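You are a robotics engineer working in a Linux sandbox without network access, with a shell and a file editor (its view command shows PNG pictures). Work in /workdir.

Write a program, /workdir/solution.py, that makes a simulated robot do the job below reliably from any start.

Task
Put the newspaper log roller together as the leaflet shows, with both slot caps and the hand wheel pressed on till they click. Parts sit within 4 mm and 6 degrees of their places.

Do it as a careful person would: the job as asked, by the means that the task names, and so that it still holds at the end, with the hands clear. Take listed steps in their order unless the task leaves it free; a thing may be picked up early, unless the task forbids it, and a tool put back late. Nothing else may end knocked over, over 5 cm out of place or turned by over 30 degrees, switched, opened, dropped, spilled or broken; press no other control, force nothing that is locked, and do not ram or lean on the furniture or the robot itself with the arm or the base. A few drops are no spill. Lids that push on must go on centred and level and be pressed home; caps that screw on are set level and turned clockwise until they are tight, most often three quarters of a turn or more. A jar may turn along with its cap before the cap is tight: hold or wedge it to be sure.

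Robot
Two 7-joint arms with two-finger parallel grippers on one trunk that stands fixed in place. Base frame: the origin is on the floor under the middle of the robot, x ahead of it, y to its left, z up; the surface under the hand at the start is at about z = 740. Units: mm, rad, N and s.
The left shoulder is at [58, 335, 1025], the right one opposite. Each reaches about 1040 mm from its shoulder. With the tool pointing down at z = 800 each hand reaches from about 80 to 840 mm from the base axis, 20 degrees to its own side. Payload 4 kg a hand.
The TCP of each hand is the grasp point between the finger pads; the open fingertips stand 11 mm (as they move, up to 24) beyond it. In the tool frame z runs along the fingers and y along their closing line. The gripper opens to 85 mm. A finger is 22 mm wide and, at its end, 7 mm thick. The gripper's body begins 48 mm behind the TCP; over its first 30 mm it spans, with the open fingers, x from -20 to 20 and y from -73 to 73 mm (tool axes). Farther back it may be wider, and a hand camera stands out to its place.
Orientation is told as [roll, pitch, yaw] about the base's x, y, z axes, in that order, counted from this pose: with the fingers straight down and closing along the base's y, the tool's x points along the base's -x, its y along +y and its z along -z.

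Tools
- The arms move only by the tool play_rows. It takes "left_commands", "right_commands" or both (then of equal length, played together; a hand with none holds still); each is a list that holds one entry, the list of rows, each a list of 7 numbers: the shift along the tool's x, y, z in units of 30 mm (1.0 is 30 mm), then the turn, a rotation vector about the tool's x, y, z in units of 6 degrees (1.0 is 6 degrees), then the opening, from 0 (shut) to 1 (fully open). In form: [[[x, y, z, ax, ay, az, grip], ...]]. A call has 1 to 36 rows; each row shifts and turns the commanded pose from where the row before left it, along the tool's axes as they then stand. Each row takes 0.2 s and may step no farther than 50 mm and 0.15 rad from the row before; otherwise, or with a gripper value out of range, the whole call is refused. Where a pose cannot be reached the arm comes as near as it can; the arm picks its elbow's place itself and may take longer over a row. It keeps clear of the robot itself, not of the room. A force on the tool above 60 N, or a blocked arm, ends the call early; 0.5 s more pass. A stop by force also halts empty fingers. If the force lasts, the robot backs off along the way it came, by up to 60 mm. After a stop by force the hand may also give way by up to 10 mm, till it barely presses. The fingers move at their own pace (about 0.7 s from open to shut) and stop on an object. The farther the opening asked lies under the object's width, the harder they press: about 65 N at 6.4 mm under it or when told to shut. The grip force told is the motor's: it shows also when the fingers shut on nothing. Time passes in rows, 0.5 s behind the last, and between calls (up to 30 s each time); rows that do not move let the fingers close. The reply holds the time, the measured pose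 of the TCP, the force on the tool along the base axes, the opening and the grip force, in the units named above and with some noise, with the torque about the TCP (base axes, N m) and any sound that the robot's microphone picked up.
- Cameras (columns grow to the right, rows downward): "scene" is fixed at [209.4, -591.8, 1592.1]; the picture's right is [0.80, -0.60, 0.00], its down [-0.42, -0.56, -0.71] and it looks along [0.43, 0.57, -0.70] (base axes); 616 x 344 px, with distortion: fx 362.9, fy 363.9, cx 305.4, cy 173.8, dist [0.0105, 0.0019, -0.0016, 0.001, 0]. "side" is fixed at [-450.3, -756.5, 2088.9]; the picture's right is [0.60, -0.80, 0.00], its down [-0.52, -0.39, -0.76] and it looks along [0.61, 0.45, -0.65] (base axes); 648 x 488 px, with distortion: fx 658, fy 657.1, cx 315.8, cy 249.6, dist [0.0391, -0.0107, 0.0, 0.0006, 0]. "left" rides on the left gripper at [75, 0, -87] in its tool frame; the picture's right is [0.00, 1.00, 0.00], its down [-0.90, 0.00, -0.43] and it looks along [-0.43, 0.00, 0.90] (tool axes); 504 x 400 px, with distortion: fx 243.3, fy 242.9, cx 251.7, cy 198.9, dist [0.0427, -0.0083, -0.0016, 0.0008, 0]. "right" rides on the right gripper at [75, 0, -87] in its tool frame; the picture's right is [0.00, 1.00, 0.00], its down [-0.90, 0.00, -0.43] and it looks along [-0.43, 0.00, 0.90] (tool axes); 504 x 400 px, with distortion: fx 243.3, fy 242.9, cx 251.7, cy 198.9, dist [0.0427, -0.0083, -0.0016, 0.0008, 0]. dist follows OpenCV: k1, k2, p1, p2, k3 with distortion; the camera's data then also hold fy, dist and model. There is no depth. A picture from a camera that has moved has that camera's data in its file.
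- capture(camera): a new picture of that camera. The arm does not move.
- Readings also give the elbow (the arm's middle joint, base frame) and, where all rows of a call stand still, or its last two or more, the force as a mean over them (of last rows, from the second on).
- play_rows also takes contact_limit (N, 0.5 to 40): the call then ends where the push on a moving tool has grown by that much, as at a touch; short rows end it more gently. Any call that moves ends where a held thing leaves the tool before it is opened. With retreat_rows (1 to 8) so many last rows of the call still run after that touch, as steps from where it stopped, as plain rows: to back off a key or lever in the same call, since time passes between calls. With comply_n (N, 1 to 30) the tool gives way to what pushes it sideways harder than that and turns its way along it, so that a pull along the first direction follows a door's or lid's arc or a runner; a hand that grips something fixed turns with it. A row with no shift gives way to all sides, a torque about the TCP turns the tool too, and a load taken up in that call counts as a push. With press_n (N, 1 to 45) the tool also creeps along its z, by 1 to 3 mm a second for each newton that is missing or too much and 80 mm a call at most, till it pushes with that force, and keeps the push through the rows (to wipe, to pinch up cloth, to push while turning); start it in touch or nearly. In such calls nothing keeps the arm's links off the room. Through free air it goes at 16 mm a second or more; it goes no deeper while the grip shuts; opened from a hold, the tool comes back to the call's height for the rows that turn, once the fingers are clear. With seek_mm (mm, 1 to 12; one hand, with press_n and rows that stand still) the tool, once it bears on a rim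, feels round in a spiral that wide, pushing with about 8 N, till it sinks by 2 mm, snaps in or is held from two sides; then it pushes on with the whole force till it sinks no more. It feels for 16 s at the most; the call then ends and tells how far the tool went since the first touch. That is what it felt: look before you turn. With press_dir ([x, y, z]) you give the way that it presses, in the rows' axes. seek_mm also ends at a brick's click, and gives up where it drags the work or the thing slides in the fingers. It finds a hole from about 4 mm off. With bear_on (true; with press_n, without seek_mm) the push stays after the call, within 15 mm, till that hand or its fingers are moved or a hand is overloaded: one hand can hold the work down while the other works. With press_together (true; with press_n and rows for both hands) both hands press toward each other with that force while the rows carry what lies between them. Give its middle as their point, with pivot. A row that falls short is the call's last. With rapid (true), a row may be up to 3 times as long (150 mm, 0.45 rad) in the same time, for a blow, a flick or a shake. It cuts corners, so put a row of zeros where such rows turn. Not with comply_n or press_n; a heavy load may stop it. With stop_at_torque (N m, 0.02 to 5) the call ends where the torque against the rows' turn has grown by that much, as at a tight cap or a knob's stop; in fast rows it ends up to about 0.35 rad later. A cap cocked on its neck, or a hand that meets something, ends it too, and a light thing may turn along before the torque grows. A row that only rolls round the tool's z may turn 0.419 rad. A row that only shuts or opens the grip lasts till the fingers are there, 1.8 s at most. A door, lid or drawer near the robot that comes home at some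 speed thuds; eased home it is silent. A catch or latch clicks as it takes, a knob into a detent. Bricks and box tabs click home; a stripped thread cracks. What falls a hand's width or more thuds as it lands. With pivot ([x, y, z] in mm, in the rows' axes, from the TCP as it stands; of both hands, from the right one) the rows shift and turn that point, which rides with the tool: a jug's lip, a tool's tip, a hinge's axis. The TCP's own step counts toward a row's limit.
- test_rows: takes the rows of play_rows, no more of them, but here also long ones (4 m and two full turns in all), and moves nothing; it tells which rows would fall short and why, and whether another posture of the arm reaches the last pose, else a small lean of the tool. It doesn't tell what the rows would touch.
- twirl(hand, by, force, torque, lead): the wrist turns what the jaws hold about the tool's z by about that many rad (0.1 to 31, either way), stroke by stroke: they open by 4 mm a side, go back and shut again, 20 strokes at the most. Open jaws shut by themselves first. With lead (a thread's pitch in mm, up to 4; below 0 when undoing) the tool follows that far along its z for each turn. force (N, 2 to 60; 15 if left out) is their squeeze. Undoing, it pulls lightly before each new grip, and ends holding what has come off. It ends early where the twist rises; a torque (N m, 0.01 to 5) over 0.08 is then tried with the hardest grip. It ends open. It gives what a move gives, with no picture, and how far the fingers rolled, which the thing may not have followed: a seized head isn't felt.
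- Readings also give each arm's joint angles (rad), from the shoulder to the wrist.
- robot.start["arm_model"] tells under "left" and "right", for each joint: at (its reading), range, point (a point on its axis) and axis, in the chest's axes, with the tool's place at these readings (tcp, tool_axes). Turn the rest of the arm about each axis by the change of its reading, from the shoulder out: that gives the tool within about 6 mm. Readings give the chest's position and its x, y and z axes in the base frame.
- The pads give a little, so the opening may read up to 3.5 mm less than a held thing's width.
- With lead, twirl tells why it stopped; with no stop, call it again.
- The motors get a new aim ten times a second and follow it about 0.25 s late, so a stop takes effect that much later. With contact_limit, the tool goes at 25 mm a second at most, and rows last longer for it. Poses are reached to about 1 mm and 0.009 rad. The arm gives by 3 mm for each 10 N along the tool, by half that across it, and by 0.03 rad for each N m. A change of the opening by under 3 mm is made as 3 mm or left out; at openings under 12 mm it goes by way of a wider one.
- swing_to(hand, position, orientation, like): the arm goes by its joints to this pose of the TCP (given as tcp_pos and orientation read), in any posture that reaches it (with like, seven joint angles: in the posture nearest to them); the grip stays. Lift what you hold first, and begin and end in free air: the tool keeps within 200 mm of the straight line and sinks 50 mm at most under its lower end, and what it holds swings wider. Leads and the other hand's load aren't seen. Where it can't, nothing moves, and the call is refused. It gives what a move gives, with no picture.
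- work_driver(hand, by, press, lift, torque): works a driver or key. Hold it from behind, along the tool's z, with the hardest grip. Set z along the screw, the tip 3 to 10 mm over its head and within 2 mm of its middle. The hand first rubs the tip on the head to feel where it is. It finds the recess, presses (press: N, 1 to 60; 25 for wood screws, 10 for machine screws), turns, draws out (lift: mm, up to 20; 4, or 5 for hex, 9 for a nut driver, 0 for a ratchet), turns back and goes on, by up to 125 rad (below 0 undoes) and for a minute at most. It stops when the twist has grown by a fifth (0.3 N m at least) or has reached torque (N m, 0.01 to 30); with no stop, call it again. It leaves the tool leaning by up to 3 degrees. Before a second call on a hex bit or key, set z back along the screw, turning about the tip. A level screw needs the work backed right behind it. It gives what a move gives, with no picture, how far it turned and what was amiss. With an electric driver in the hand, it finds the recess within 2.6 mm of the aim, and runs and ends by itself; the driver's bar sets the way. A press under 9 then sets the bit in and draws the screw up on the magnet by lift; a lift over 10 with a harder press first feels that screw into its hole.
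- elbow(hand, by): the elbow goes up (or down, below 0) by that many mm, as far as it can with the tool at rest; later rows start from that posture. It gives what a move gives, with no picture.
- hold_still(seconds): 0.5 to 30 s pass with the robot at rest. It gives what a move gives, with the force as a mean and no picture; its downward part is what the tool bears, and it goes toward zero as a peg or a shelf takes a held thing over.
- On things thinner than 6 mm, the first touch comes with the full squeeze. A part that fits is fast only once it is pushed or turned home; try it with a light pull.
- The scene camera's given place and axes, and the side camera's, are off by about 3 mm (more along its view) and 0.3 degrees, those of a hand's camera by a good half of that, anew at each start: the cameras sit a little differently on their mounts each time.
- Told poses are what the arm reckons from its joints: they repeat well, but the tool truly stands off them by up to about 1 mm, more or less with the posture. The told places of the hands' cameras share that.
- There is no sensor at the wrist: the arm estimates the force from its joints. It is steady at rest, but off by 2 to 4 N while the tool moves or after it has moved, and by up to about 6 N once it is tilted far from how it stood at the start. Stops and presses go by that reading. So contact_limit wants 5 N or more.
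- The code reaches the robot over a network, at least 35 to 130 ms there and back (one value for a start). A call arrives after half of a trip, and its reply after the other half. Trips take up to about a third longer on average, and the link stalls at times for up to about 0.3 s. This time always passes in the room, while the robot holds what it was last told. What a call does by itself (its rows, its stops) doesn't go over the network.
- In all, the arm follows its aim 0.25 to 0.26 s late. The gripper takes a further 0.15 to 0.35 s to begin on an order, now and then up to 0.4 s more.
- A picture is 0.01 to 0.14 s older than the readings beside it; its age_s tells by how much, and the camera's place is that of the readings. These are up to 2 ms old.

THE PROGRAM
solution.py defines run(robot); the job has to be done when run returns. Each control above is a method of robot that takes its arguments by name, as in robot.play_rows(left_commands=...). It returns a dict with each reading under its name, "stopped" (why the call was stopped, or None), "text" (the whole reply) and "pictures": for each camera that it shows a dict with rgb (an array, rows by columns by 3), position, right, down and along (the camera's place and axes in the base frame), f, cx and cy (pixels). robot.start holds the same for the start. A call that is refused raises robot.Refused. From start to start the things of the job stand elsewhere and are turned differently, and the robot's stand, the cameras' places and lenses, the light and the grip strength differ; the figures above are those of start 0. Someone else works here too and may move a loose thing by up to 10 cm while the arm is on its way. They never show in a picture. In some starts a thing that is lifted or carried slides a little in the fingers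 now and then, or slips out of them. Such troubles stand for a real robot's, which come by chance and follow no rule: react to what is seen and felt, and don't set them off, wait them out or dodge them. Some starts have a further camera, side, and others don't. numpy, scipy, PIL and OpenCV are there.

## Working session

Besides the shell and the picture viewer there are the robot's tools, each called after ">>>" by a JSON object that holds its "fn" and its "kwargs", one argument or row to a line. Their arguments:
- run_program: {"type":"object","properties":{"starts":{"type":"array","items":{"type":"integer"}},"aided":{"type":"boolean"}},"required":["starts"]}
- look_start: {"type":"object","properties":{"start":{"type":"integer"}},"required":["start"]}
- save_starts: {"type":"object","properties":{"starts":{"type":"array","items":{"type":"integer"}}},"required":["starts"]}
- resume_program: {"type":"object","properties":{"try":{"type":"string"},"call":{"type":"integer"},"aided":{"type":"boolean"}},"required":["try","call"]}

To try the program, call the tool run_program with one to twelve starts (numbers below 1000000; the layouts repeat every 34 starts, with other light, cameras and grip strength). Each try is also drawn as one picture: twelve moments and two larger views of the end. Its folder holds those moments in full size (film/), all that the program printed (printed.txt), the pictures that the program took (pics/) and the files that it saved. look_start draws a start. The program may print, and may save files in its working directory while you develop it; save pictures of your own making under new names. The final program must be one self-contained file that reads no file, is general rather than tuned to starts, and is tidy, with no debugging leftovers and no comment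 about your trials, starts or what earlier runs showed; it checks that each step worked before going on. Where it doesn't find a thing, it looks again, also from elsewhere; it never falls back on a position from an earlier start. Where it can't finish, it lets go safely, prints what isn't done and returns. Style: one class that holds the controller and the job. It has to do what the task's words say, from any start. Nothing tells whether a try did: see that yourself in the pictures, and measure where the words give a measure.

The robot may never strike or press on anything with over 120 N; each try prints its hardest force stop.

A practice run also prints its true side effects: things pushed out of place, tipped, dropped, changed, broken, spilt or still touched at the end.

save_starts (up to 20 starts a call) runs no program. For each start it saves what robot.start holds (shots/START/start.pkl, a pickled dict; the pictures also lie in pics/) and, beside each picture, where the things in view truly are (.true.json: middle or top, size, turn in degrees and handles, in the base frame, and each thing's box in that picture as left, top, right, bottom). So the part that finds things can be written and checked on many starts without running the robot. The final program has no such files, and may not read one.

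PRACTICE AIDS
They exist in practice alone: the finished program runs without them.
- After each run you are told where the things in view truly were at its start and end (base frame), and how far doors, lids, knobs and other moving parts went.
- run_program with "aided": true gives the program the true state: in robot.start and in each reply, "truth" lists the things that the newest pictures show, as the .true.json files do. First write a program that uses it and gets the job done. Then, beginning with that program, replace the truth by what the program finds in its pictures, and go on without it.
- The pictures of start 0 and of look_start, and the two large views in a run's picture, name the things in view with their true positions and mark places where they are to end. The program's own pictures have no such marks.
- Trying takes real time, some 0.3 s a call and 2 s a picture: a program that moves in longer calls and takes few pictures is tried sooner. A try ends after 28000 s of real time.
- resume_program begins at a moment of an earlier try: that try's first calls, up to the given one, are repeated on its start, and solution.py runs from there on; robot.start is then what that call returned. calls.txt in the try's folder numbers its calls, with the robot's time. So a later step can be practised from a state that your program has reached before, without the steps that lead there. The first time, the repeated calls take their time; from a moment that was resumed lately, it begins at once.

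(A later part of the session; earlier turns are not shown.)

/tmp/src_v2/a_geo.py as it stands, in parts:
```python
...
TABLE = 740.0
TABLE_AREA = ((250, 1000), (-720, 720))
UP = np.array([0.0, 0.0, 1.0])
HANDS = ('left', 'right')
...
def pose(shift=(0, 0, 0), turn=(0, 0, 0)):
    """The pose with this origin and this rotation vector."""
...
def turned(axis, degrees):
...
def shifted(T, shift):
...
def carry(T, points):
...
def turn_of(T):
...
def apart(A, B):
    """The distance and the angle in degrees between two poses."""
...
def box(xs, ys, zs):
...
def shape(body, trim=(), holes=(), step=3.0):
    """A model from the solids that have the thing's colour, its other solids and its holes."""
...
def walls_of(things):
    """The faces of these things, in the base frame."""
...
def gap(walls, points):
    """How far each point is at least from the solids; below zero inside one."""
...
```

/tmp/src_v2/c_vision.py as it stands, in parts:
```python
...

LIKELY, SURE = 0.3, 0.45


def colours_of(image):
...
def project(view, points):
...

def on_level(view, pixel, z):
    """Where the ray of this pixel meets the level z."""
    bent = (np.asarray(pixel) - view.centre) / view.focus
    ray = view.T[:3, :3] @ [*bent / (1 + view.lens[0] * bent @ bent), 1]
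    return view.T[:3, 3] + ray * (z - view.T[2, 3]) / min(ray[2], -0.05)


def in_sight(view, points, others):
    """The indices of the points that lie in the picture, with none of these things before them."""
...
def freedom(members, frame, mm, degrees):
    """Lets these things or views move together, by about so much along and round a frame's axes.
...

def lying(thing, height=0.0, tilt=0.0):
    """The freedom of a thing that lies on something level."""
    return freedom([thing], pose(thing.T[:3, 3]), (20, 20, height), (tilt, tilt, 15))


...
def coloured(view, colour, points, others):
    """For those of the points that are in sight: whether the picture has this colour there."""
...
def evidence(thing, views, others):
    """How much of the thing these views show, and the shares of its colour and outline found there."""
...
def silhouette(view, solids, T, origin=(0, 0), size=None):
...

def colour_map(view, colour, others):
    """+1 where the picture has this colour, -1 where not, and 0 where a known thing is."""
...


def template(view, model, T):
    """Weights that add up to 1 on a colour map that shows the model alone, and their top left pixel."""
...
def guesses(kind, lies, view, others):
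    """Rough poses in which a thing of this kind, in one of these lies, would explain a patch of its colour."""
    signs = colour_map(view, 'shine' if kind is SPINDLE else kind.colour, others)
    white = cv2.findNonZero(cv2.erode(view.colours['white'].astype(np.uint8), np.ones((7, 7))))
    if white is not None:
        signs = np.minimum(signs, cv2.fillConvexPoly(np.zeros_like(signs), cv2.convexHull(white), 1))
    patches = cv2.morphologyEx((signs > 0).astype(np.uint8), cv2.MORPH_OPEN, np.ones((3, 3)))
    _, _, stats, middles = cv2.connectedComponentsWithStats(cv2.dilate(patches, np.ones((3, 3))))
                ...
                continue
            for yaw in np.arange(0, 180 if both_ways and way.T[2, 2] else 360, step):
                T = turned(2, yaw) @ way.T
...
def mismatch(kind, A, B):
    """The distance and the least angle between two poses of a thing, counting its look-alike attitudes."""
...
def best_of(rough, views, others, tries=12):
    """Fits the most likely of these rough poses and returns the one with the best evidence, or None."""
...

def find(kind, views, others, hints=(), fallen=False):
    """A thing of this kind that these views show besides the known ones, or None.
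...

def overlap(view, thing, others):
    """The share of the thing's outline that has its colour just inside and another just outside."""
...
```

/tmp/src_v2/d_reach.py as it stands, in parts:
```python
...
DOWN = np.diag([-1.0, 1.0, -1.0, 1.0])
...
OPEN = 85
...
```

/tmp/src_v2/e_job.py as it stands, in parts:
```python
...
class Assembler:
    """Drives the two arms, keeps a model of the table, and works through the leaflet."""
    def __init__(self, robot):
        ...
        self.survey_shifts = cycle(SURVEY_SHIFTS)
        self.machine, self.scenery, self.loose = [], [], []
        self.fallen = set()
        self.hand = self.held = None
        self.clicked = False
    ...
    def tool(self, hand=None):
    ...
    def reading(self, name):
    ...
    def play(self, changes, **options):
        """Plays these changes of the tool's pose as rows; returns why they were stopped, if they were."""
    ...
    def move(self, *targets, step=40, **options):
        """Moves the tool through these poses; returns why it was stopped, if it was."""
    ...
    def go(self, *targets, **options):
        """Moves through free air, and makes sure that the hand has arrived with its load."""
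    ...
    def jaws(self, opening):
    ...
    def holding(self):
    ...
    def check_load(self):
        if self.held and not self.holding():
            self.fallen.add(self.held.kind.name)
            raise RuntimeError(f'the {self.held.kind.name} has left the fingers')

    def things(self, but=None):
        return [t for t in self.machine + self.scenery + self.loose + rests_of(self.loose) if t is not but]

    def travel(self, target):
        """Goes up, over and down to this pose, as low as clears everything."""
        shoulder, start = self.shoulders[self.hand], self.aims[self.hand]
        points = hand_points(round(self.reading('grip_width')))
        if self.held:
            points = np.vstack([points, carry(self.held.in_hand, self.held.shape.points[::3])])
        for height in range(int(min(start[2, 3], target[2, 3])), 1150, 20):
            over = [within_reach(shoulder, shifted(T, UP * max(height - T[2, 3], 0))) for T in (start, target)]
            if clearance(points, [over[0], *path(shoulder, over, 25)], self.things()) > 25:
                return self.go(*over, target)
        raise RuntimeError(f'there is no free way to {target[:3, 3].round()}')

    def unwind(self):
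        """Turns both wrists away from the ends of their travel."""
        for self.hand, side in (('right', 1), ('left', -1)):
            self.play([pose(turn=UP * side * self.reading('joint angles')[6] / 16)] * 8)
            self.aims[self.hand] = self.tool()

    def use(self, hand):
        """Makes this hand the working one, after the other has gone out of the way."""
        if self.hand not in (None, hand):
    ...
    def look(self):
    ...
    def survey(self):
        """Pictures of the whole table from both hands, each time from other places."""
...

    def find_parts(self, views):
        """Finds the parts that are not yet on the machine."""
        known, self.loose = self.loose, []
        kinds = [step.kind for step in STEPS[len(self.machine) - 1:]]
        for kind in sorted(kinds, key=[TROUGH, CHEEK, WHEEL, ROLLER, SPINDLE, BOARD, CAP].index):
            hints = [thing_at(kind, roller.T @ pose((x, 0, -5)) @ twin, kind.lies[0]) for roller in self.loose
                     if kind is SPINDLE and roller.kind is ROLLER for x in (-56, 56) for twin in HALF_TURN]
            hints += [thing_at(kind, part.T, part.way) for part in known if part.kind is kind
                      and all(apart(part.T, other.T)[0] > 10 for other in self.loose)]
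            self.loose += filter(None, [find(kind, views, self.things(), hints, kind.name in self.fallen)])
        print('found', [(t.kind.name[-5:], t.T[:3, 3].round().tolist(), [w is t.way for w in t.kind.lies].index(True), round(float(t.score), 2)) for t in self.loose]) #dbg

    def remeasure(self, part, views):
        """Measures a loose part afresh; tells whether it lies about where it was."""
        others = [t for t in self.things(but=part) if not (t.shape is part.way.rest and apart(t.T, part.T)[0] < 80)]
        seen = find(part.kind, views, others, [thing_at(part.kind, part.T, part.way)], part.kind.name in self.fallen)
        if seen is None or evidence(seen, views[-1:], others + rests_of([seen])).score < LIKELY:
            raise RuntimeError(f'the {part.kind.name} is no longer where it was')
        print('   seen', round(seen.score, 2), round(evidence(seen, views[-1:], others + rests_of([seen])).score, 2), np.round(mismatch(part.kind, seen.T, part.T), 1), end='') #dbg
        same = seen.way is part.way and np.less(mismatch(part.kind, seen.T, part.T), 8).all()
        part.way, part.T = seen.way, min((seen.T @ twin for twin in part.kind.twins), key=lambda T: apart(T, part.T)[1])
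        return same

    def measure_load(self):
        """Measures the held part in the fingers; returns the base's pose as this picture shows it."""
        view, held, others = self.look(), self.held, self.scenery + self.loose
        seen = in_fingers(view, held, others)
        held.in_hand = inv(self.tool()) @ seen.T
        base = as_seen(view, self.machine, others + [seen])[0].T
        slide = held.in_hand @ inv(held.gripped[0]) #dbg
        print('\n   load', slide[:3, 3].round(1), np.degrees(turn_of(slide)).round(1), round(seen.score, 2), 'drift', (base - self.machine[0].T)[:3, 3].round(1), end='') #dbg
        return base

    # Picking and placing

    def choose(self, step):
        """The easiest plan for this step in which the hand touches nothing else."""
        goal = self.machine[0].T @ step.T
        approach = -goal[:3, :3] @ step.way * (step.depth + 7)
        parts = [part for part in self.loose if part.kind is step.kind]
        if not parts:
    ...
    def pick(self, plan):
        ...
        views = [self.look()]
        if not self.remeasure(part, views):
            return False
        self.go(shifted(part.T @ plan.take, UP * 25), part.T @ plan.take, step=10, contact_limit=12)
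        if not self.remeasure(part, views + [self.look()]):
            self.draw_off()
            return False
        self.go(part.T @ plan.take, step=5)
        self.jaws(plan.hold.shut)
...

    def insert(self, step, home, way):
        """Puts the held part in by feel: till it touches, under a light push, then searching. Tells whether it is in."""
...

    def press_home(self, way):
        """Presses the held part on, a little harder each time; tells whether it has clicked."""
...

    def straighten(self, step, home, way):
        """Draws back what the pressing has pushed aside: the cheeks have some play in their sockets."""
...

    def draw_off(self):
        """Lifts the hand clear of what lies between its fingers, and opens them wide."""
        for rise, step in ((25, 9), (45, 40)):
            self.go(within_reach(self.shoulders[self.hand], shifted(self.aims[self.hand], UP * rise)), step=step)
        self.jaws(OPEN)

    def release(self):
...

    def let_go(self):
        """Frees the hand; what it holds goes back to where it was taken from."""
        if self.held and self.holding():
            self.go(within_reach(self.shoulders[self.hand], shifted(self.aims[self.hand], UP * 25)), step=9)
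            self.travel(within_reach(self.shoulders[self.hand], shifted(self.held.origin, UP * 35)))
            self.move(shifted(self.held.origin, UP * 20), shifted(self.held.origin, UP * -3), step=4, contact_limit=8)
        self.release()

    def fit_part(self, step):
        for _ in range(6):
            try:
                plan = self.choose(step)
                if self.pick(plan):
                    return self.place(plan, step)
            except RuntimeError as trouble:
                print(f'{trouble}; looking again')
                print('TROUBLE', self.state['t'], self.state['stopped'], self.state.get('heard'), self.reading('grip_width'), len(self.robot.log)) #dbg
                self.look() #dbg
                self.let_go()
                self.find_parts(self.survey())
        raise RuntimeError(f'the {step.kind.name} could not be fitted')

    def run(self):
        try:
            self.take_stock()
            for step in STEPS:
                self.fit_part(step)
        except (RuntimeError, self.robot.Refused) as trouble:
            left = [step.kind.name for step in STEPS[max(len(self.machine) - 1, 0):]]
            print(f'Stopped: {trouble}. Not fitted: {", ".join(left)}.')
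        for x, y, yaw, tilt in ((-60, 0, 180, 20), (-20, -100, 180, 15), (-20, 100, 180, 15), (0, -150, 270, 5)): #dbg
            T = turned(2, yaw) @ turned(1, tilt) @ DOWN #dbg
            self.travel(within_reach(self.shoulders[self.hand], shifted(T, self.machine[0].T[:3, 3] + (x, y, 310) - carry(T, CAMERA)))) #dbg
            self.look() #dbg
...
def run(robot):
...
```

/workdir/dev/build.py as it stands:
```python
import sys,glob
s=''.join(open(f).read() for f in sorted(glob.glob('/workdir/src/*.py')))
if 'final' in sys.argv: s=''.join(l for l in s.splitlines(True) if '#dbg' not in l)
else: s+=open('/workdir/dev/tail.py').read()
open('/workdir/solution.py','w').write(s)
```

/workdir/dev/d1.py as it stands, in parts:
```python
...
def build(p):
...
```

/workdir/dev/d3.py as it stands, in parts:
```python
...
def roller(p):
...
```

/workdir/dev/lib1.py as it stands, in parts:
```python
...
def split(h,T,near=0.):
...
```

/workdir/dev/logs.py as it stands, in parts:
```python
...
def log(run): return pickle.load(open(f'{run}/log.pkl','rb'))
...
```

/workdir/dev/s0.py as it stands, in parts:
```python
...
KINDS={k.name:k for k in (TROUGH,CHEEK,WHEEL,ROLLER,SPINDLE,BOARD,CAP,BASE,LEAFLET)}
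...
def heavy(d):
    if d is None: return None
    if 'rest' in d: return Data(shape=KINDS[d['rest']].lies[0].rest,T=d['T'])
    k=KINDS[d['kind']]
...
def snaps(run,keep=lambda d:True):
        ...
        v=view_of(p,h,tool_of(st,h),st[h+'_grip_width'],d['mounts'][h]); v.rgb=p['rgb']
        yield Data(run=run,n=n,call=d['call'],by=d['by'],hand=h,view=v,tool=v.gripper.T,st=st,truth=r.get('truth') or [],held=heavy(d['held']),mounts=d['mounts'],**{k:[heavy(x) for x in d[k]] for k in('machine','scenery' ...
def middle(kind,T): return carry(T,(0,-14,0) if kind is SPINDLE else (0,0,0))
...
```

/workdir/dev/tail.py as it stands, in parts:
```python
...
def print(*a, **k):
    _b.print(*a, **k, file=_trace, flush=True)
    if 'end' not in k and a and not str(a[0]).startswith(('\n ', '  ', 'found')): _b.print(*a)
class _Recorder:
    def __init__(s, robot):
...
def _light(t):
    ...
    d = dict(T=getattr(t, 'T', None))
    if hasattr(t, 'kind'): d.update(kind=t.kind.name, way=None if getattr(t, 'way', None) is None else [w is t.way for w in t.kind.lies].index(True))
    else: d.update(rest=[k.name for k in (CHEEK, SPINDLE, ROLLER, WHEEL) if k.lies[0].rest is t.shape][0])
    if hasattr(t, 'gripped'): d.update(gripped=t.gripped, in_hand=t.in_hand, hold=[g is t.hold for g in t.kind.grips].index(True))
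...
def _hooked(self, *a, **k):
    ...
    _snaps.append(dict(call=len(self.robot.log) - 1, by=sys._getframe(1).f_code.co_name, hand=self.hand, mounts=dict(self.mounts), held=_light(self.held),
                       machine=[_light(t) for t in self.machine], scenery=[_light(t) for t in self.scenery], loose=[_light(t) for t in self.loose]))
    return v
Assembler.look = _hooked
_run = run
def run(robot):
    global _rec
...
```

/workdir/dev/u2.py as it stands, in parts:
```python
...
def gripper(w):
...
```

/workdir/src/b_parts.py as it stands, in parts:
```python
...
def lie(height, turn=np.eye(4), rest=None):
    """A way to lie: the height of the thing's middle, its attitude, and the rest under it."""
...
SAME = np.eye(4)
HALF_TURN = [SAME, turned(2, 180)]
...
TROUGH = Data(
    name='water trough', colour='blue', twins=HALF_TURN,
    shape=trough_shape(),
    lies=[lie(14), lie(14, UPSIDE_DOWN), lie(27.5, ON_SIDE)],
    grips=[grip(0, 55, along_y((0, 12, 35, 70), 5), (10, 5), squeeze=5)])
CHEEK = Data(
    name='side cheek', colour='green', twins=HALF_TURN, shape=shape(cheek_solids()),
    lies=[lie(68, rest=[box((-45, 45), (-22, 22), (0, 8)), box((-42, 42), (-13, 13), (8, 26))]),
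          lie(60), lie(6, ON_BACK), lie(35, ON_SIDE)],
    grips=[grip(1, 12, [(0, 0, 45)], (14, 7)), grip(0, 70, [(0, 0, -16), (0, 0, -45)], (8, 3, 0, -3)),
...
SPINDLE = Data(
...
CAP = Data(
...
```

```bash
cd /workdir && python3 - <<'EOF'
p='/workdir/src/c_vision.py'; s=open(p).read()
old=s[s.index("def colour_map("):s.index("def template(")]
new='''def patches_of(view, kind):
    """Where the table shows the colour by which this kind of thing stands out."""
    mask = view.colours['shine' if kind is SPINDLE else kind.colour]
    white = cv2.findNonZero(cv2.erode(view.colours['white'].astype(np.uint8), np.ones((7, 7))))
    if white is None:
        return mask
    return mask & (cv2.fillConvexPoly(np.zeros(mask.shape, np.uint8), cv2.convexHull(white), 1) > 0)


def colour_map(view, kind, others):
    """+1 where the picture has this kind's colour, -1 where not, and 0 where a known thing is."""
    known = silhouette(view, view.gripper.shape.solids, view.gripper.T)
    for thing in others:
        known |= silhouette(view, thing.shape.solids, thing.T)
    return (2 * patches_of(view, kind).astype(np.float32) - 1) * (cv2.dilate(known, np.ones((5, 5))) == 0)


'''
s=s.replace(old,new)
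s=s.replace('''    signs = colour_map(view, 'shine' if kind is SPINDLE else kind.colour, others)
    white = cv2.findNonZero(cv2.erode(view.colours['white'].astype(np.uint8), np.ones((7, 7))))
    if white is not None:
        signs = np.minimum(signs, cv2.fillConvexPoly(np.zeros_like(signs), cv2.convexHull(white), 1))
''','''    signs = colour_map(view, kind, others)
''')
s=s.replace("180 if both_ways and way.T[2, 2] else 360","180 if both_ways and abs(way.T[2, 2]) > 0.5 else 360")
s=s.replace('''def on_level(view, pixel, z):
    """Where the ray of this pixel meets the level z."""
    bent = (np.asarray(pixel) - view.centre) / view.focus
    ray = view.T[:3, :3] @ [*bent / (1 + view.lens[0] * bent @ bent), 1]
    return''','''def rays(view, pixels):
    bent = (np.asarray(pixels) - view.centre) / view.focus
    local = np.c_[bent / (1 + view.lens[0] * (bent * bent).sum(1, keepdims=True)), np.ones(len(bent))]
    return local @ view.T[:3, :3].T / norm(local, axis=1, keepdims=True)


def on_level(view, pixel, z):
    """Where the ray of this pixel meets the level z."""
    ray = rays(view, [pixel])[0]
    return''')
s=s.replace('''def lying(thing, height=0.0, tilt=0.0):
    """The freedom of a thing that lies on something level."""
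    return freedom([thing], pose(thing.T[:3, 3]), (20, 20, height), (tilt, tilt, 15))
''','''def lying(thing):
    """The freedom of a thing that lies on the table, or else anyhow."""
    height, tilt = (0, 0) if thing.way else (4, 4)
    return freedom([thing], pose(thing.T[:3, 3]), (20, 20, height), (tilt, tilt, 15))
''')
old=s[s.index("def find(kind, views"):s.index("def overlap(")]
new='''def better(*things):
    return max(filter(None, things), key=lambda thing: thing.score, default=None)


def find(kind, views, others, hints=(), lies=None):
    """A thing of this kind that these views show on the table besides the known ones, or None."""
    lies = lies or [way for way in kind.lies if apart(way.T, SAME)[1] < 1]
    best = best_of(hints, views, others)
    if best is None or best.score < 0.7:
        rough = sorted((g for view in views for g in guesses(kind, lies, view, others)), key=lambda g: -g.score)[:150]
        for guess in rough:
            core = carry(guess.T, kind.shape.core[:40])
            shown = np.concatenate([coloured(view, kind.colour, core, others) for view in views])
            guess.score *= (shown.sum() / (len(shown) + 1)) ** 2 * (1 if guess.way is kind.lies[0] else 0.8)
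        best = better(best, best_of(rough, views, others))
    return best if best is not None and best.score > LIKELY else None


def clues(view, kind, others):
    """Where the picture has this kind's colour unexplained, and up to what height a thing may be hidden at each pixel."""
    alike = silhouette(view, view.gripper.shape.solids, view.gripper.T)
    cover = np.zeros(alike.shape, np.float32)
    for thing in others:
        same = thing.kind.colour == kind.colour or {thing.kind.colour, kind.colour} <= {'dark', 'steel', 'print'}
        for solid in thing.shape.solids:
            mask = silhouette(view, [solid], thing.T)
            cover = np.maximum(cover, mask * np.float32(carry(thing.T, solid)[:, 2].max()))
            if same or all(solid is not part for part in thing.shape.body):
                alike |= mask
    known = (cover > 0).astype(np.uint8)
    unsure = (cv2.dilate(alike, np.ones((5, 5))) > 0) | (cv2.dilate(known, np.ones((5, 5))) > known)
    fresh = cv2.morphologyEx((patches_of(view, kind) & ~unsure).astype(np.uint8), cv2.MORPH_OPEN, np.ones((2, 2))) > 0
    cover[unsure | view.colours[kind.colour] & (kind is not SPINDLE)] = np.inf
    return Data(view=view, fresh=fresh, cover=cover)


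def votes(clue, points):
    """+1 for the points that lie before a fresh patch, -1 for those that cannot be part of the thing, else 0."""
    pixels = project(clue.view, points)
    inside = ((pixels > 0) & (pixels < clue.view.size - 1)).all(1)
    columns, rows = (pixels * inside[:, None]).round().astype(int).T
    return inside * np.where(clue.fresh[rows, columns], 1.0, -1.0 * (points[:, 2] > clue.cover[rows, columns]))


def evolve(kind, marks, spot, others, rng):
    """Breeds poses near this spot, in any attitude, till they fill the fresh patches and nothing else."""
    model, eyes, ways = kind.shape, [], []
    for clue in marks:
        way = rays(clue.view, np.argwhere(clue.fresh)[:, ::-1])
        way = rng.permutation(way[norm(np.cross(way, spot - clue.view.T[:3, 3]), axis=1) < model.radius + 10])[:40]
        eyes, ways = eyes + [clue.view.T[:3, 3]] * len(way), ways + list(way)
    if not ways:
        return []
    eyes, ways, core = np.array(eyes), np.array(ways), model.core[:40] - model.centre
    half = np.ptp(np.vstack(model.body), axis=0) / 2
    near = [t for t in others if gap(walls_of([t]), spot[None])[0] < model.radius + 10]

    def merit(places, turns):
        R = turns.as_matrix()
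        points = (places[:, None] + core @ R.transpose(0, 2, 1)).reshape(-1, 3)
        filled = sum(votes(clue, points) for clue in marks) / len(marks)
        if near:
            filled -= 2 * (gap(walls_of(near), points) < -1)
        start, way = (eyes - places[:, None]) @ R, ways @ R + 1e-9
        crossings = np.array([(side * half - start) / way for side in (-1, 1)])
        covered = (crossings.min(0).max(2) < crossings.max(0).min(2)).mean(1)
        sunk = np.maximum(TABLE - points[:, 2], 0)
        return (filled - sunk / 2).reshape(len(places), -1).mean(1) + covered

    count = 1500
    places = spot + rng.normal(0, 0.2 * model.radius, (count, 3))
    turns = (Rotation.from_rotvec(rng.normal(0, 0.25, (count, 3))) * Rotation.from_rotvec(UP * rng.uniform(0, 7, (count, 1)))
             * Rotation.from_matrix([kind.lies[k].T[:3, :3] for k in rng.integers(len(kind.lies), size=count)]))
    for spread in np.geomspace(0.25, 0.015, 14):
        parents = np.repeat(np.argsort(-merit(places, turns))[:25], 12)
        noise = rng.normal(0, spread, (2, len(parents), 3)) * (np.arange(len(parents)) % 12 > 0)[:, None]
        places, turns = places[parents] + 0.5 * model.radius * noise[0], Rotation.from_rotvec(noise[1]) * turns[parents]
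    T = pose(places[0], turns[0].as_rotvec())
    return [thing_at(kind, T @ flip @ pose(-model.centre)) for flip in FLIPS]


def hunt(kind, views, others):
    """The thing of this kind that best explains the fresh patches of its colour, however it lies; or None."""
    marks = [clues(view, kind, others) for view in views]
    grid = box(*(np.arange(low, high, 8) for low, high in TABLE_AREA), TABLE + np.arange(6, 150, 12))
    tally = sum(votes(clue, grid) for clue in marks)
    best, rng = None, np.random.default_rng(0)
    for _ in range(3):
        if tally.max() < 2 or best and best.score > 0.6:
            break
        around = norm(grid - grid[tally.argmax()], axis=1) < 2 * kind.shape.radius
        spot = grid[around & (tally >= 0.7 * tally.max())].mean(0)
        tally[around] = 0
        shown = [clue for clue in marks if len(in_sight(clue.view, spot[None], []))]
        best = better(best, best_of(evolve(kind, shown, spot, others, rng), [clue.view for clue in shown], others))
    return best if best is not None and best.score > LIKELY else None


'''
s=s.replace(old,new)
s=s.replace("LIKELY, SURE = 0.3, 0.45\n","LIKELY, SURE = 0.3, 0.45\nFLIPS = [SAME] + [turned(axis, 180) for axis in range(3)]\n")
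open(p,'w').write(s)

p='/workdir/src/e_job.py'; s=open(p).read()
def swap(a,b,new):
    global s
    i=s.index(a); j=s.index(b,i); s=s[:i]+new+s[j:]
s=s.replace("""        self.machine, self.scenery, self.loose = [], [], []
""","""        self.grasps = {step.kind.name: [grasps(step.kind, hold) for hold in step.kind.grips] for step in STEPS}
        self.machine, self.scenery, self.loose = [], [], []
""")
swap("    def travel(","    def unwind(",'''    def travel(self, target):
        """Goes to this pose, or as far above it as clears everything. A load is carried low."""
        shoulder, start = self.shoulders[self.hand], self.aims[self.hand]
        points, things = hand_points(round(self.reading('grip_width'))), self.things()
        if self.held:
            points = np.vstack([points, carry(self.held.in_hand, self.held.shape.points[::3])])

        def at(T, height):
            return within_reach(shoulder, shifted(T, UP * (height - T[2, 3])))

        route = [start, *path(shoulder, [start, target], 25)]
        heights = np.r_[start[2, 3], np.full(len(route) - 2, min(start[2, 3], target[2, 3])), target[2, 3]]
        for k, T in enumerate(route):
            while clearance(points, [at(T, heights[k])], things) < 24:
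                heights[k] += 10
        rows_apart = np.abs(np.subtract.outer(*[np.arange(len(route))] * 2))
        heights = (heights - (25 if self.held else 0) * np.maximum(rows_apart - 1, 0)).max(1)
        self.go(*(at(T, height) for T, height in zip(route, heights)), at(target, max(target[2, 3], self.clear_height)))

''')
s=s.replace("""        rows_apart = np.abs(np.subtract.outer(*[np.arange(len(route))] * 2))
        heights = (heights - (25 if self.held else 0) * np.maximum(rows_apart - 1, 0)).max(1)
        self.go(*(at(T, height) for T, height in zip(route, heights)), at(target, max(target[2, 3], self.clear_height)))
""","""        rows_apart = np.abs(np.subtract.outer(*[np.arange(len(route))] * 2))
        smooth = (heights - (25 if self.held else 0) * np.maximum(rows_apart - 1, 0)).max(1)
        self.go(*(at(T, height) for T, height in zip(route, smooth)), at(target, heights[-1]))
""")
s=s.replace("""        heights = np.r_[start[2, 3], np.full(len(route) - 2, min(start[2, 3], target[2, 3])), target[2, 3]]
""","""        heights = np.r_[start[2, 3], np.full(len(route) - 2, min(start[2, 3], target[2, 3])), target[2, 3]]
""")
swap("    def find_parts(","    def measure_load(",'''    def find_parts(self, views):
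        """Makes sure of the parts that are not yet on the machine, and looks for those that are missing."""
        self.loose = list(filter(None, [self.found_again(part, views) for part in self.loose]))
        wanted = [step.kind for step in STEPS[len(self.machine) - 1:]]
        for kind in (TROUGH, CHEEK, WHEEL, ROLLER, SPINDLE, BOARD, CAP):
            for _ in range(sum(k is kind for k in wanted) - sum(part.kind is kind for part in self.loose)):
                hints = [thing_at(kind, roller.T @ pose((x, 0, -5)) @ twin, kind.lies[0]) for roller in self.loose
                         if kind is SPINDLE and roller.kind is ROLLER for x in (-56, 56) for twin in HALF_TURN]
                found = self.find_fallen(kind, views) if kind.name in self.fallen else find(kind, views, self.things(), hints)
                self.loose += filter(None, [found])
        print('found', [(t.kind.name[-5:], t.T[:3, 3].round().tolist(), t.way and [w is t.way for w in t.kind.lies].index(True), round(float(t.score), 2)) for t in self.loose]) #dbg

    def found_again(self, part, views):
        """The part as these views show it, if it lies about where it did."""
        others = self.things(but=part)
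        seen = best_of([thing_at(part.kind, part.T, part.way)], views, others)
        return seen if seen.score > SURE and np.less(mismatch(part.kind, seen.T, part.T), 10).all() else None

    def find_fallen(self, kind, views):
        """Finds a part that may lie anyhow, and looks at it closely from four sides."""
        things, lies = self.things(), [way for way in kind.lies if not way.rest]

        def search(pictures, hints):
            best = find(kind, pictures, things, hints, lies)
            return best if best and best.score > 0.6 else better(best, hunt(kind, pictures, things))

        part = search(views, [thing_at(kind, T) for T in self.fallen[kind.name]])
        if part is None:
            return None
        middle, close = carry(part.T, kind.shape.centre), []
        self.use(min(HANDS, key=lambda hand: norm(middle - self.shoulders[hand])))
        self.loose.append(part)
        for twist in (-2.3, -0.8, 0.8, 2.3):
            yaw = arm_state(self.shoulders[self.hand], pose(middle) @ DOWN)[1] + twist
            self.travel(shifted(hand_pose(0, 0, 0, yaw) @ pose((40, 0, -60 - kind.shape.radius)), middle))
            close.append(self.look())
        self.loose.pop()
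        return search(close, [thing_at(kind, part.T, part.way)]) or part

    def remeasure(self, part, views):
        """Measures a loose part afresh, just before it is gripped."""
        seen = self.found_again(part, views)
        if seen is None or evidence(seen, views[-1:], self.things(but=part) + rests_of([seen])).score < LIKELY:
            raise RuntimeError(f'the {part.kind.name} is no longer where it was')
        print('   seen', round(seen.score, 2), round(evidence(seen, views[-1:], self.things(but=part) + rests_of([seen])).score, 2), np.round(mismatch(part.kind, seen.T, part.T), 1), end='') #dbg
        part.T = seen.T

''')
s=s.replace("        return [t for t in self.machine + self.scenery + self.loose + rests_of(self.loose) if t is not but]",
"""        loose = [part for part in self.loose if part is not but]
        return self.machine + self.scenery + loose + rests_of(loose)""")
s=s.replace("        self.fallen = set()\n","        self.fallen = {}\n")
s=s.replace("""            self.fallen.add(self.held.kind.name)
""","")
s=s.replace("returns the base's pose as this picture shows it","returns the shift of the machine that this picture shows")
s=s.replace("        return base\n\n    # Picking","        return base @ inv(self.machine[0].T)\n\n    # Picking")
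swap("    def choose(","    def insert(",'''    def plan_for(self, parts, goal):
        options = [plan for part in parts for plan in plans(self.shoulders, self.grasps[part.kind.name], part, goal)]
        return easiest(options, self.things())

    def stopovers(self, part):
        """The ways to set a part down on a free spot of the table that both it and the machine are near to."""
        spots = box(range(380, 640, 20), range(-500, 520, 20), (TABLE + 4,))
        room = np.minimum(gap(walls_of(self.things(but=part)), spots) - part.shape.radius, 90)
        spot = spots[np.argmax(room - norm(spots - part.T[:3, 3], axis=1) / 8)] - UP * 4
        for way, yaw in product([way for way in part.kind.lies if not way.rest], range(0, 360, 30)):
            yield goal_for(part.kind, pose(spot) @ turned(2, yaw) @ way.T, depth=10, lie=way)

    def choose(self, goal):
        """The easiest plan that brings a part to this goal, or else to a stopover where it can be gripped anew."""
        parts = [part for part in self.loose if part.kind is goal.kind]
        if not parts:
            raise RuntimeError(f'the {goal.kind.name} is not to be seen')
        if goal.kind.name in self.fallen:
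            parts = [part for part in parts if part.way is not goal.kind.lies[0]][:1] or parts
        if plan := self.plan_for(parts, goal):
            return plan
        options = []
        for stopover in self.stopovers(parts[0]):
            if first := self.plan_for(parts[:1], stopover):
                second = self.plan_for([thing_at(goal.kind, stopover.T, stopover.lie)], goal)
                options.append((first.cost + (second.cost if second else 50 + apart(stopover.lie.T, SAME)[1]), first))
        if not options:
            raise RuntimeError(f'there is no way to take the {goal.kind.name} up')
        return min(options, key=lambda option: option[0])[1]

    def pick(self, plan):
        part = plan.part
        print('\\n ', round(self.state['t']), part.kind.name, plan.hand, round(plan.cost, 1), plan.hold.width, plan.opening, plan.grasp[:3, 3].round(0), plan.grasp[:3, 2].round(2), len(plan.gripped), 'STOPOVER' * bool(plan.goal.lie)) #dbg
        self.use(plan.hand)
        self.travel(shifted(part.T @ plan.take, UP * 70))
        self.jaws(plan.opening)
        views = [self.look()]
        self.remeasure(part, views)
        self.go(shifted(part.T @ plan.take, UP * 25), part.T @ plan.take, step=10, contact_limit=12)
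        self.remeasure(part, views + [self.look()])
        self.go(part.T @ plan.take, step=5)
        self.jaws(plan.hold.shut)
        self.loose = [thing for thing in self.loose if thing is not part]
        self.scenery += rests_of([part])
        self.held = Data(kind=part.kind, shape=part.shape, hold=plan.hold, gripped=plan.gripped,
                         in_hand=plan.gripped[0], origin=self.aims[self.hand], spots=[part.T, plan.goal.T])
        self.check_load()
        self.go(shifted(self.aims[self.hand], UP * 25), step=9)

    def line_up(self, plan):
        """Brings the held part before its goal; returns the tool's pose with the part at home."""
        goal, drift = plan.goal, SAME
        before = -goal.way * (goal.depth + 7)

        def home():
            return drift @ goal.T @ plan.twin @ inv(self.held.in_hand)

        self.travel(shifted(home(), before + UP * 25))
        drift = self.measure_load()
        self.go(shifted(home(), before), step=10)
        for _ in range(3):
            drift = self.measure_load()
            off = apart(self.tool(), shifted(home(), before))
            self.go(shifted(home(), before), step=10)
            if np.less(off, (1.5, 1)).all():
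                break
        return home()

''')
s=s.replace("    def insert(self, step, home, way):","    def insert(self, goal, home):")
swap("    def insert(","    def press_home(",'''    def insert(self, goal, home):
        """Puts the held part in by feel: till it touches, under a light push, then searching. Tells whether it is in."""
        way = goal.way

        def inside():
            return (home - self.tool())[:3, 3] @ way - goal.let_go < min((goal.depth - goal.let_go) / 2, 7)

        self.move(shifted(home, way * (-goal.let_go or 10)), step=3, contact_limit=8)
        print('\\n   inserted', bool(self.state['stopped']), (self.tool() - home)[:3, 3].round(1), self.reading('wrist_force'), self.state.get('heard')) #dbg
        for rows, search in ((6, {}), (2, dict(seek_mm=4))):
            self.check_load()
            if not inside() and not goal.lie:
                stopped = self.play([SAME] * rows, press_n=10, press_dir=(home[:3, :3].T @ way).tolist(), **search)
                self.aims[self.hand] = shifted(self.tool(), way * (0 if stopped else 5))
                print('   sought' if search else '   pushed', (self.tool() - home)[:3, 3].round(1), self.reading('wrist_force'), self.state.get('heard'), (self.state['stopped'] or '')[30:70]) #dbg
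        self.check_load()
        return inside() or bool(goal.lie)

''')
swap("    def straighten(","    def draw_off(",'''    def straighten(self, goal, home):
        """Draws back what the pressing has pushed aside: the cheeks have some play in their sockets."""
        def beyond():
            return (self.tool() - home)[:3, 3] @ goal.way

        self.move(shifted(home, goal.way * min(beyond(), -goal.let_go or np.inf)), step=3)
        for _ in range(5 if goal.kind is WHEEL else 0):
            print('   beyond', round(beyond(), 1), self.reading('wrist_force')) #dbg
            if beyond() < 0.7:
                break
            self.move(shifted(self.aims[self.hand], -goal.way * np.clip(beyond(), 1.5, 3)), step=1.5)
        print('   eased', (self.tool() - home)[:3, 3].round(1), self.reading('wrist_force')) #dbg

    def place(self, plan):
        goal, self.clicked = plan.goal, False
        for _ in range(3):
            home = self.line_up(plan)
            if self.insert(goal, home) and (not goal.click or self.press_home(goal.way)):
                break
            self.go(shifted(self.tool(), -goal.way * (goal.depth + 12)), step=5)
        else:
            raise RuntimeError(f'the {goal.kind.name} does not go home')
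        if goal.click or goal.let_go:
            self.straighten(goal, home)
        self.release()
        (self.loose if goal.lie else self.machine).append(thing_at(goal.kind, goal.T, goal.lie))
        self.look() #dbg

''')
swap("    def let_go(","    def run(",'''    def let_go(self):
        """Frees the hand; what it still holds goes back to where it was taken from."""
        held = self.held
        if held:
            self.fallen[held.kind.name] = held.spots
            if self.holding():
                self.travel(shifted(held.origin, UP * 35))
                self.move(shifted(held.origin, UP * 20), shifted(held.origin, UP * -3), step=4, contact_limit=8)
        self.release()

    def fit_part(self, step):
        """Brings a part to its place, and starts afresh from a new look whenever something goes wrong."""
        base, done = self.machine[0].T, len(self.machine)
        goal = Data(**{**vars(step), 'T': base @ step.T, 'way': base[:3, :3] @ step.way})
        for _ in range(10):
            try:
                plan = self.choose(goal)
                self.pick(plan)
                self.place(plan)
            except RuntimeError as trouble:
                print(f'{trouble}; looking again')
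                print(' TROUBLE', self.state['t'], self.state['stopped'], self.state.get('heard'), self.reading('grip_width'), len(self.robot.log)) #dbg
                self.let_go()
                self.find_parts(self.survey())
                for part in self.loose:
                    if part.kind is goal.kind and not goal.click and np.less(mismatch(goal.kind, part.T, goal.T), 3).all():
                        self.loose = [thing for thing in self.loose if thing is not part]
                        self.machine.append(thing_at(goal.kind, goal.T))
            if len(self.machine) > done:
                return
        raise RuntimeError(f'the {step.kind.name} could not be fitted')

''')
open(p,'w').write(s)

p='/workdir/dev/tail.py'; s=open(p).read()
s=s.replace("""    if hasattr(t, 'kind'): d.update(kind=t.kind.name, way""","""    if t.kind.name != 'rest': d.update(kind=t.kind.name, way""")
s=s.replace("if k.lies[0].rest is t.shape]","if k.lies[0].rest is t.kind]")
s=s.replace("('\\n ', '  ', 'found')","('\\n ', ' ', 'found')")
s=s.replace("loose=[_light(t) for t in self.loose]))","loose=[_light(t) for t in self.loose], fallen=dict(self.fallen)))")
s=s.replace("_run = run\n","""_travel = Assembler.travel
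def _dropping(self, target):
    # practice only: lets a share of the loads fall on the way
    if not (self.held and _DROP) or getattr(self.held, 'tested', 0): return _travel(self, target)
    self.held.tested = 1
    if not hasattr(self, '_rng'): self._rng = np.random.default_rng(int(abs(self.robot.start['left_tcp_pos'][0] * 1000 + self.robot.start['right_tcp_pos'][1] * 10)) + _SEED); self._dropped = {}
    n = len(self.machine)
    if self._dropped.get(n) or self._rng.random() > _DROP.get(self.held.kind.name.split()[1], 0): return _travel(self, target)
    self._dropped[n] = 1; play = self.play; width = self.held.hold.width
    def broken(changes, **k):
        at = int(self._rng.uniform(0, len(changes))); start = max(0, at - 8)
        if start: play(changes[:start])
        rows = [[*(T[:3, 3] / 30).tolist(), *(turn_of(T) / np.radians(6)).tolist(), (self.openings[self.hand] if i < at - 1 else width + 14) / OPEN] for i, T in list(enumerate(changes))[start:at + 5]]
        self.state = self.robot.play_rows(**{f'{self.hand}_commands': [rows]})
        print(' DROPPED', self.held.kind.name, at, len(changes), self.tool()[:3, 3].round()); return 'dropped'
    self.play = broken
    try: _travel(self, target)
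    finally: del self.play
Assembler.travel = _dropping
_run = run
""")
open(p,'w').write(s)
p='/workdir/dev/build.py'; s=open(p).read()
s=s.replace("else: s+=open('/workdir/dev/tail.py').read()","""else:
    drop=next((a[5:] for a in sys.argv if a.startswith('drop=')),'{}'); seed=next((a[5:] for a in sys.argv if a.startswith('seed=')),'0')
    if drop[0]!='{': drop=str(dict.fromkeys('trough cheek spindle roller cap board wheel'.split(),float(drop)))
    s+=f'\\n_DROP={drop}; _SEED={seed}\\n'+open('/workdir/dev/tail.py').read()""")
open(p,'w').write(s)
p='/workdir/dev/s0.py'; s=open(p).read()
s=s.replace("return Data(shape=KINDS[d['rest']].lies[0].rest,T=d['T'])","return thing_at(KINDS[d['rest']].lies[0].rest,d['T'])")
s=s.replace("mounts=d['mounts'],**","mounts=d['mounts'],fallen=d.get('fallen'),**")
open(p,'w').write(s)
EOF
cat > dev/p1.py <<'EOF'
# offline planner test on the recorded first survey of runs: plans of all steps
from s0 import *
for r in sorted(r for a in sys.argv[1:] for r in glob.glob(f'runs/{a}*')):
    s=next(snaps(r,lambda d:d['n']==10)); A=Assembler(Data(start=log(r)[0][2])); A.machine,A.scenery,A.loose=s.machine,s.scenery,s.loose; out=[]
    for st in STEPS:
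        t0=time.time(); base=A.machine[0].T; g=Data(**{**vars(st),'T':base@st.T,'way':base[:3,:3]@st.way})
        p=A.plan_for([q for q in A.loose if q.kind is st.kind],g)
        if p is None: out.append(f'{st.kind.name} NONE'); p=Data(part=[q for q in A.loose if q.kind is st.kind][0])
        else:
            pk=p.part.T@p.take; pl=g.T@p.twin@p.grasp; ln=lambda T:round(np.degrees(np.arccos(min(1,-T[2,2]))))
            out.append(f'{st.kind.name[-5:]} {p.hand[0]} c{p.cost:.1f} w{p.hold.width}+{p.opening-p.hold.width} l{ln(pk)}/{ln(pl)} {time.time()-t0:.0f}s')
        A.loose=[q for q in A.loose if q is not p.part]; A.scenery+=rests_of([p.part]); A.machine.append(thing_at(st.kind,g.T))
    print(r[-7:],'|'.join(out))
EOF
python3 dev/p1.py 018
```

```text
start10 rough l c0.5 w55+26 l6/6 0s|cheek l c1.5 w12+26 l18/18 0s|cheek l c0.1 w12+26 l6/6 0s|indle r c1.8 w22+26 l0/15 0s|oller r c1.0 w32+26 l0/15 0s|t cap r c0.2 w19+26 l0/0 0s|t cap l c0.2 w19+26 l0/0 0s|board l c0.4 w36+26 l0/0 0s|wheel r c0.8 w52+26 l0/0 0s
start11 rough l c0.2 w55+26 l6/6 0s|cheek l c0.4 w12+26 l6/6 0s|cheek l c0.1 w12+26 l6/6 0s|indle r c2.0 w22+26 l0/15 0s|oller r c1.0 w32+26 l0/15 0s|t cap r c0.0 w19+26 l0/0 0s|t cap l c0.0 w19+26 l0/0 0s|board l c0.5 w36+26 l0/0 0s|wheel r c0.9 w52+26 l0/0 0s
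start12 rough l c1.5 w55+18 l7/6 0s|cheek l c0.7 w12+26 l12/12 0s|cheek l c0.1 w12+26 l6/6 0s|indle r c1.5 w22+26 l0/0 0s|oller r c0.9 w32+26 l6/6 0s|t cap l c1.9 w19+26 l12/12 0s|t cap l c0.1 w19+26 l0/0 0s|board l c0.5 w36+26 l0/0 0s|wheel r c0.8 w52+26 l0/0 0s
_start3 rough r c0.2 w55+26 l6/6 0s|cheek l c0.4 w12+26 l6/6 0s|cheek l c0.0 w12+26 l0/0 0s|indle r c2.0 w22+26 l0/15 0s|oller r c1.0 w32+26 l0/15 0s|t cap l c1.4 w19+26 l12/12 0s|t cap l c2.5 w19+26 l4/0 0s|board l c0.5 w36+26 l0/0 0s|wheel r c0.4 w52+26 l0/0 0s
_start6 rough l c0.2 w55+26 l6/6 0s|cheek l c0.7 w12+26 l12/12 0s|cheek l c0.0 w12+26 l0/0 0s|indle r c1.5 w22+26 l0/0 0s|oller r c0.9 w32+26 l6/6 0s|t cap r c1.6 w19+26 l12/12 0s|t cap l c0.0 w19+26 l0/0 0s|board l c0.4 w36+26 l0/0 0s|wheel r c0.8 w52+26 l0/0 0s
_start7 rough r c4.2 w55+26 l18/18 1s|cheek l c0.4 w12+26 l12/12 0s|cheek l c0.6 w12+26 l12/12 0s|indle l c0.8 w22+26 l0/0 0s|oller l c1.1 w32+26 l6/6 0s|t cap l c0.3 w19+26 l0/0 0s|t cap l c0.0 w19+26 l0/0 0s|board l c0.5 w36+26 l0/0 0s|wheel r c1.0 w52+26 l0/0 0s
_start8 rough l c0.2 w55+26 l6/6 0s|cheek l c0.1 w12+26 l6/6 0s|cheek l c0.0 w12+26 l0/0 0s|indle r c2.1 w22+26 l0/15 0s|oller r c1.1 w32+26 l6/16 0s|t cap l c0.3 w19+26 l0/0 0s|t cap l c0.7 w19+26 l0/0 0s|board l c0.5 w36+26 l0/0 0s|wheel r c0.5 w52+26 l0/0 0s
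_start9 rough r c0.2 w55+26 l6/6 0s|cheek l c3.0 w12+26 l30/30 0s|cheek l c0.1 w12+26 l0/0 0s|indle r c1.3 w22+26 l0/0 0s|oller r c0.7 w32+26 l0/0 0s|t cap r c3.2 w19+26 l18/18 0s|t cap l c0.3 w19+26 l0/0 0s|board r c0.5 w36+26 l0/0 0s|wheel r c0.8 w52+26 l0/0 0s
```

```bash
cd /workdir && python3 - <<'EOF'
p='/workdir/src/e_job.py'; s=open(p).read()
s=s.replace('''        """The part as these views show it, if it lies about where it did."""
        others = self.things(but=part)
        seen = best_of([thing_at(part.kind, part.T, part.way)], views, others)
        return seen if seen.score > SURE and np.less(mismatch(part.kind, seen.T, part.T), 10).all() else None
''','''        """The part as these views show it, if it lies about where it did."""
        seen = best_of([thing_at(part.kind, part.T, part.way)], views, self.things(but=part))
        return seen if seen.score > SURE else None
''')
s=s.replace('''        """Measures a loose part afresh, just before it is gripped."""''','''        """Measures a loose part afresh; tells whether a plan made for it still holds."""''')
s=s.replace('''        part.T = seen.T

''','''        off, part.T = apart(seen.T, part.T), seen.T
        return np.less(off, 8).all()

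''')
s=s.replace('''    def pick(self, plan):
        part = plan.part''','''    def pick(self, plan):
        """Takes the part up; returns False if it turns out to lie otherwise than planned for."""
        part = plan.part''')
s=s.replace('''        self.remeasure(part, views)
''','''        if not self.remeasure(part, views):
            return False
''')
s=s.replace('''        self.remeasure(part, views + [self.look()])
''','''        if not self.remeasure(part, views + [self.look()]):
            self.draw_off()
            return False
''')
s=s.replace('''        self.go(shifted(self.aims[self.hand], UP * 25), step=9)

    def line_up''','''        self.go(shifted(self.aims[self.hand], UP * 25), step=9)
        return True

    def line_up''')
s=s.replace('''                self.pick(plan)
                self.place(plan)
''','''                if self.pick(plan):
                    self.place(plan)
''')
s=s.replace('''        for rise, step in ((25, 9), (45, 40)):
            self.go(within_reach(self.shoulders[self.hand], shifted(self.aims[self.hand], UP * rise)), step=step)
''','''        for rise, step in ((25, 9), (45, 40)):
            if self.aims[self.hand][2, 3] < TABLE + 250:
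                self.go(within_reach(self.shoulders[self.hand], shifted(self.aims[self.hand], UP * rise)), step=step)
''')
open(p,'w').write(s)
EOF
python3 dev/build.py drop=0.6 && cat > /tmp/q.py <<'EOF'
import sys; sys.path.insert(0,'dev')
from s0 import *
# offline: the fallen cheek of 018_start10
r='runs/018_start10'; S=list(snaps(r,lambda d:117<d['call']<141 and d['by']=='survey')); s=S[-1]; vs=[x.view for x in S]
others=s.machine+s.scenery+s.loose+rests_of(s.loose)
t0=time.time(); p=hunt(CHEEK,vs,others); print(time.time()-t0,p and (p.score,p.T))
t0=time.time(); q=find(CHEEK,vs,others,[],CHEEK.lies[1:]); print(time.time()-t0,q and (q.score,q.T))
A=Assembler(Data(start=log(r)[0][2])); A.machine,A.scenery,A.loose=s.machine,s.scenery,s.loose+[q]
st=STEPS[2]; base=A.machine[0].T; g=Data(**{**vars(st),'T':base@st.T,'way':base[:3,:3]@st.way})
t0=time.time(); p=A.choose(g); print(time.time()-t0,p.hand,p.cost,p.hold.width,p.grasp,p.goal.lie)
t0=time.time(); print([ (x and round(x.cost,1)) for x in (A.plan_for([q],so) for so in A.stopovers(q))],time.time()-t0)
EOF
python3 /tmp/q.py
```

```text
1.656055212020874 (np.float64(0.7625493360338059), array([[ -1. ,   0. ,   0. , 694.4],
       [  0. ,  -0. ,   1. , 220.8],
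       [  0. ,   1. ,   0. , 747.2],
       [  0. ,   0. ,   0. ,   1. ]]))
3.2223305702209473 (np.float64(0.7732874989953866), array([[ -1. ,   0. ,   0. , 694.7],
       [  0. ,   0. ,   1. , 220.9],
       [  0. ,   1. ,  -0. , 746. ],
       [  0. ,   0. ,   0. ,   1. ]]))
0.08705711364746094 left 10.798569674280301 40 [[ 0.  -1.   0.   0. ]
 [-0.6  0.  -0.8 20.5]
 [ 0.8  0.  -0.6 54.9]
 [ 0.   0.   0.   1. ]] None
[np.float64(10.7), np.float64(10.7), None, np.float64(10.7), np.float64(10.7), np.float64(10.7), np.float64(10.7), np.float64(10.7), None, np.float64(10.7), np.float64(10.7), np.float64(10.7), np.float64(2.4), np.float64(2.3), np.float64(2.3), np.float64(2.3), np.float64(2.4), np.float64(2.3), np.float64(2.2), np.float64(2.1), np.float64(2.1), np.float64(2.1), np.float64(2.2), np.float64(2.4), None, None, None, None, None, None, None, None, None, None, None, None] 1.0210392475128174
```

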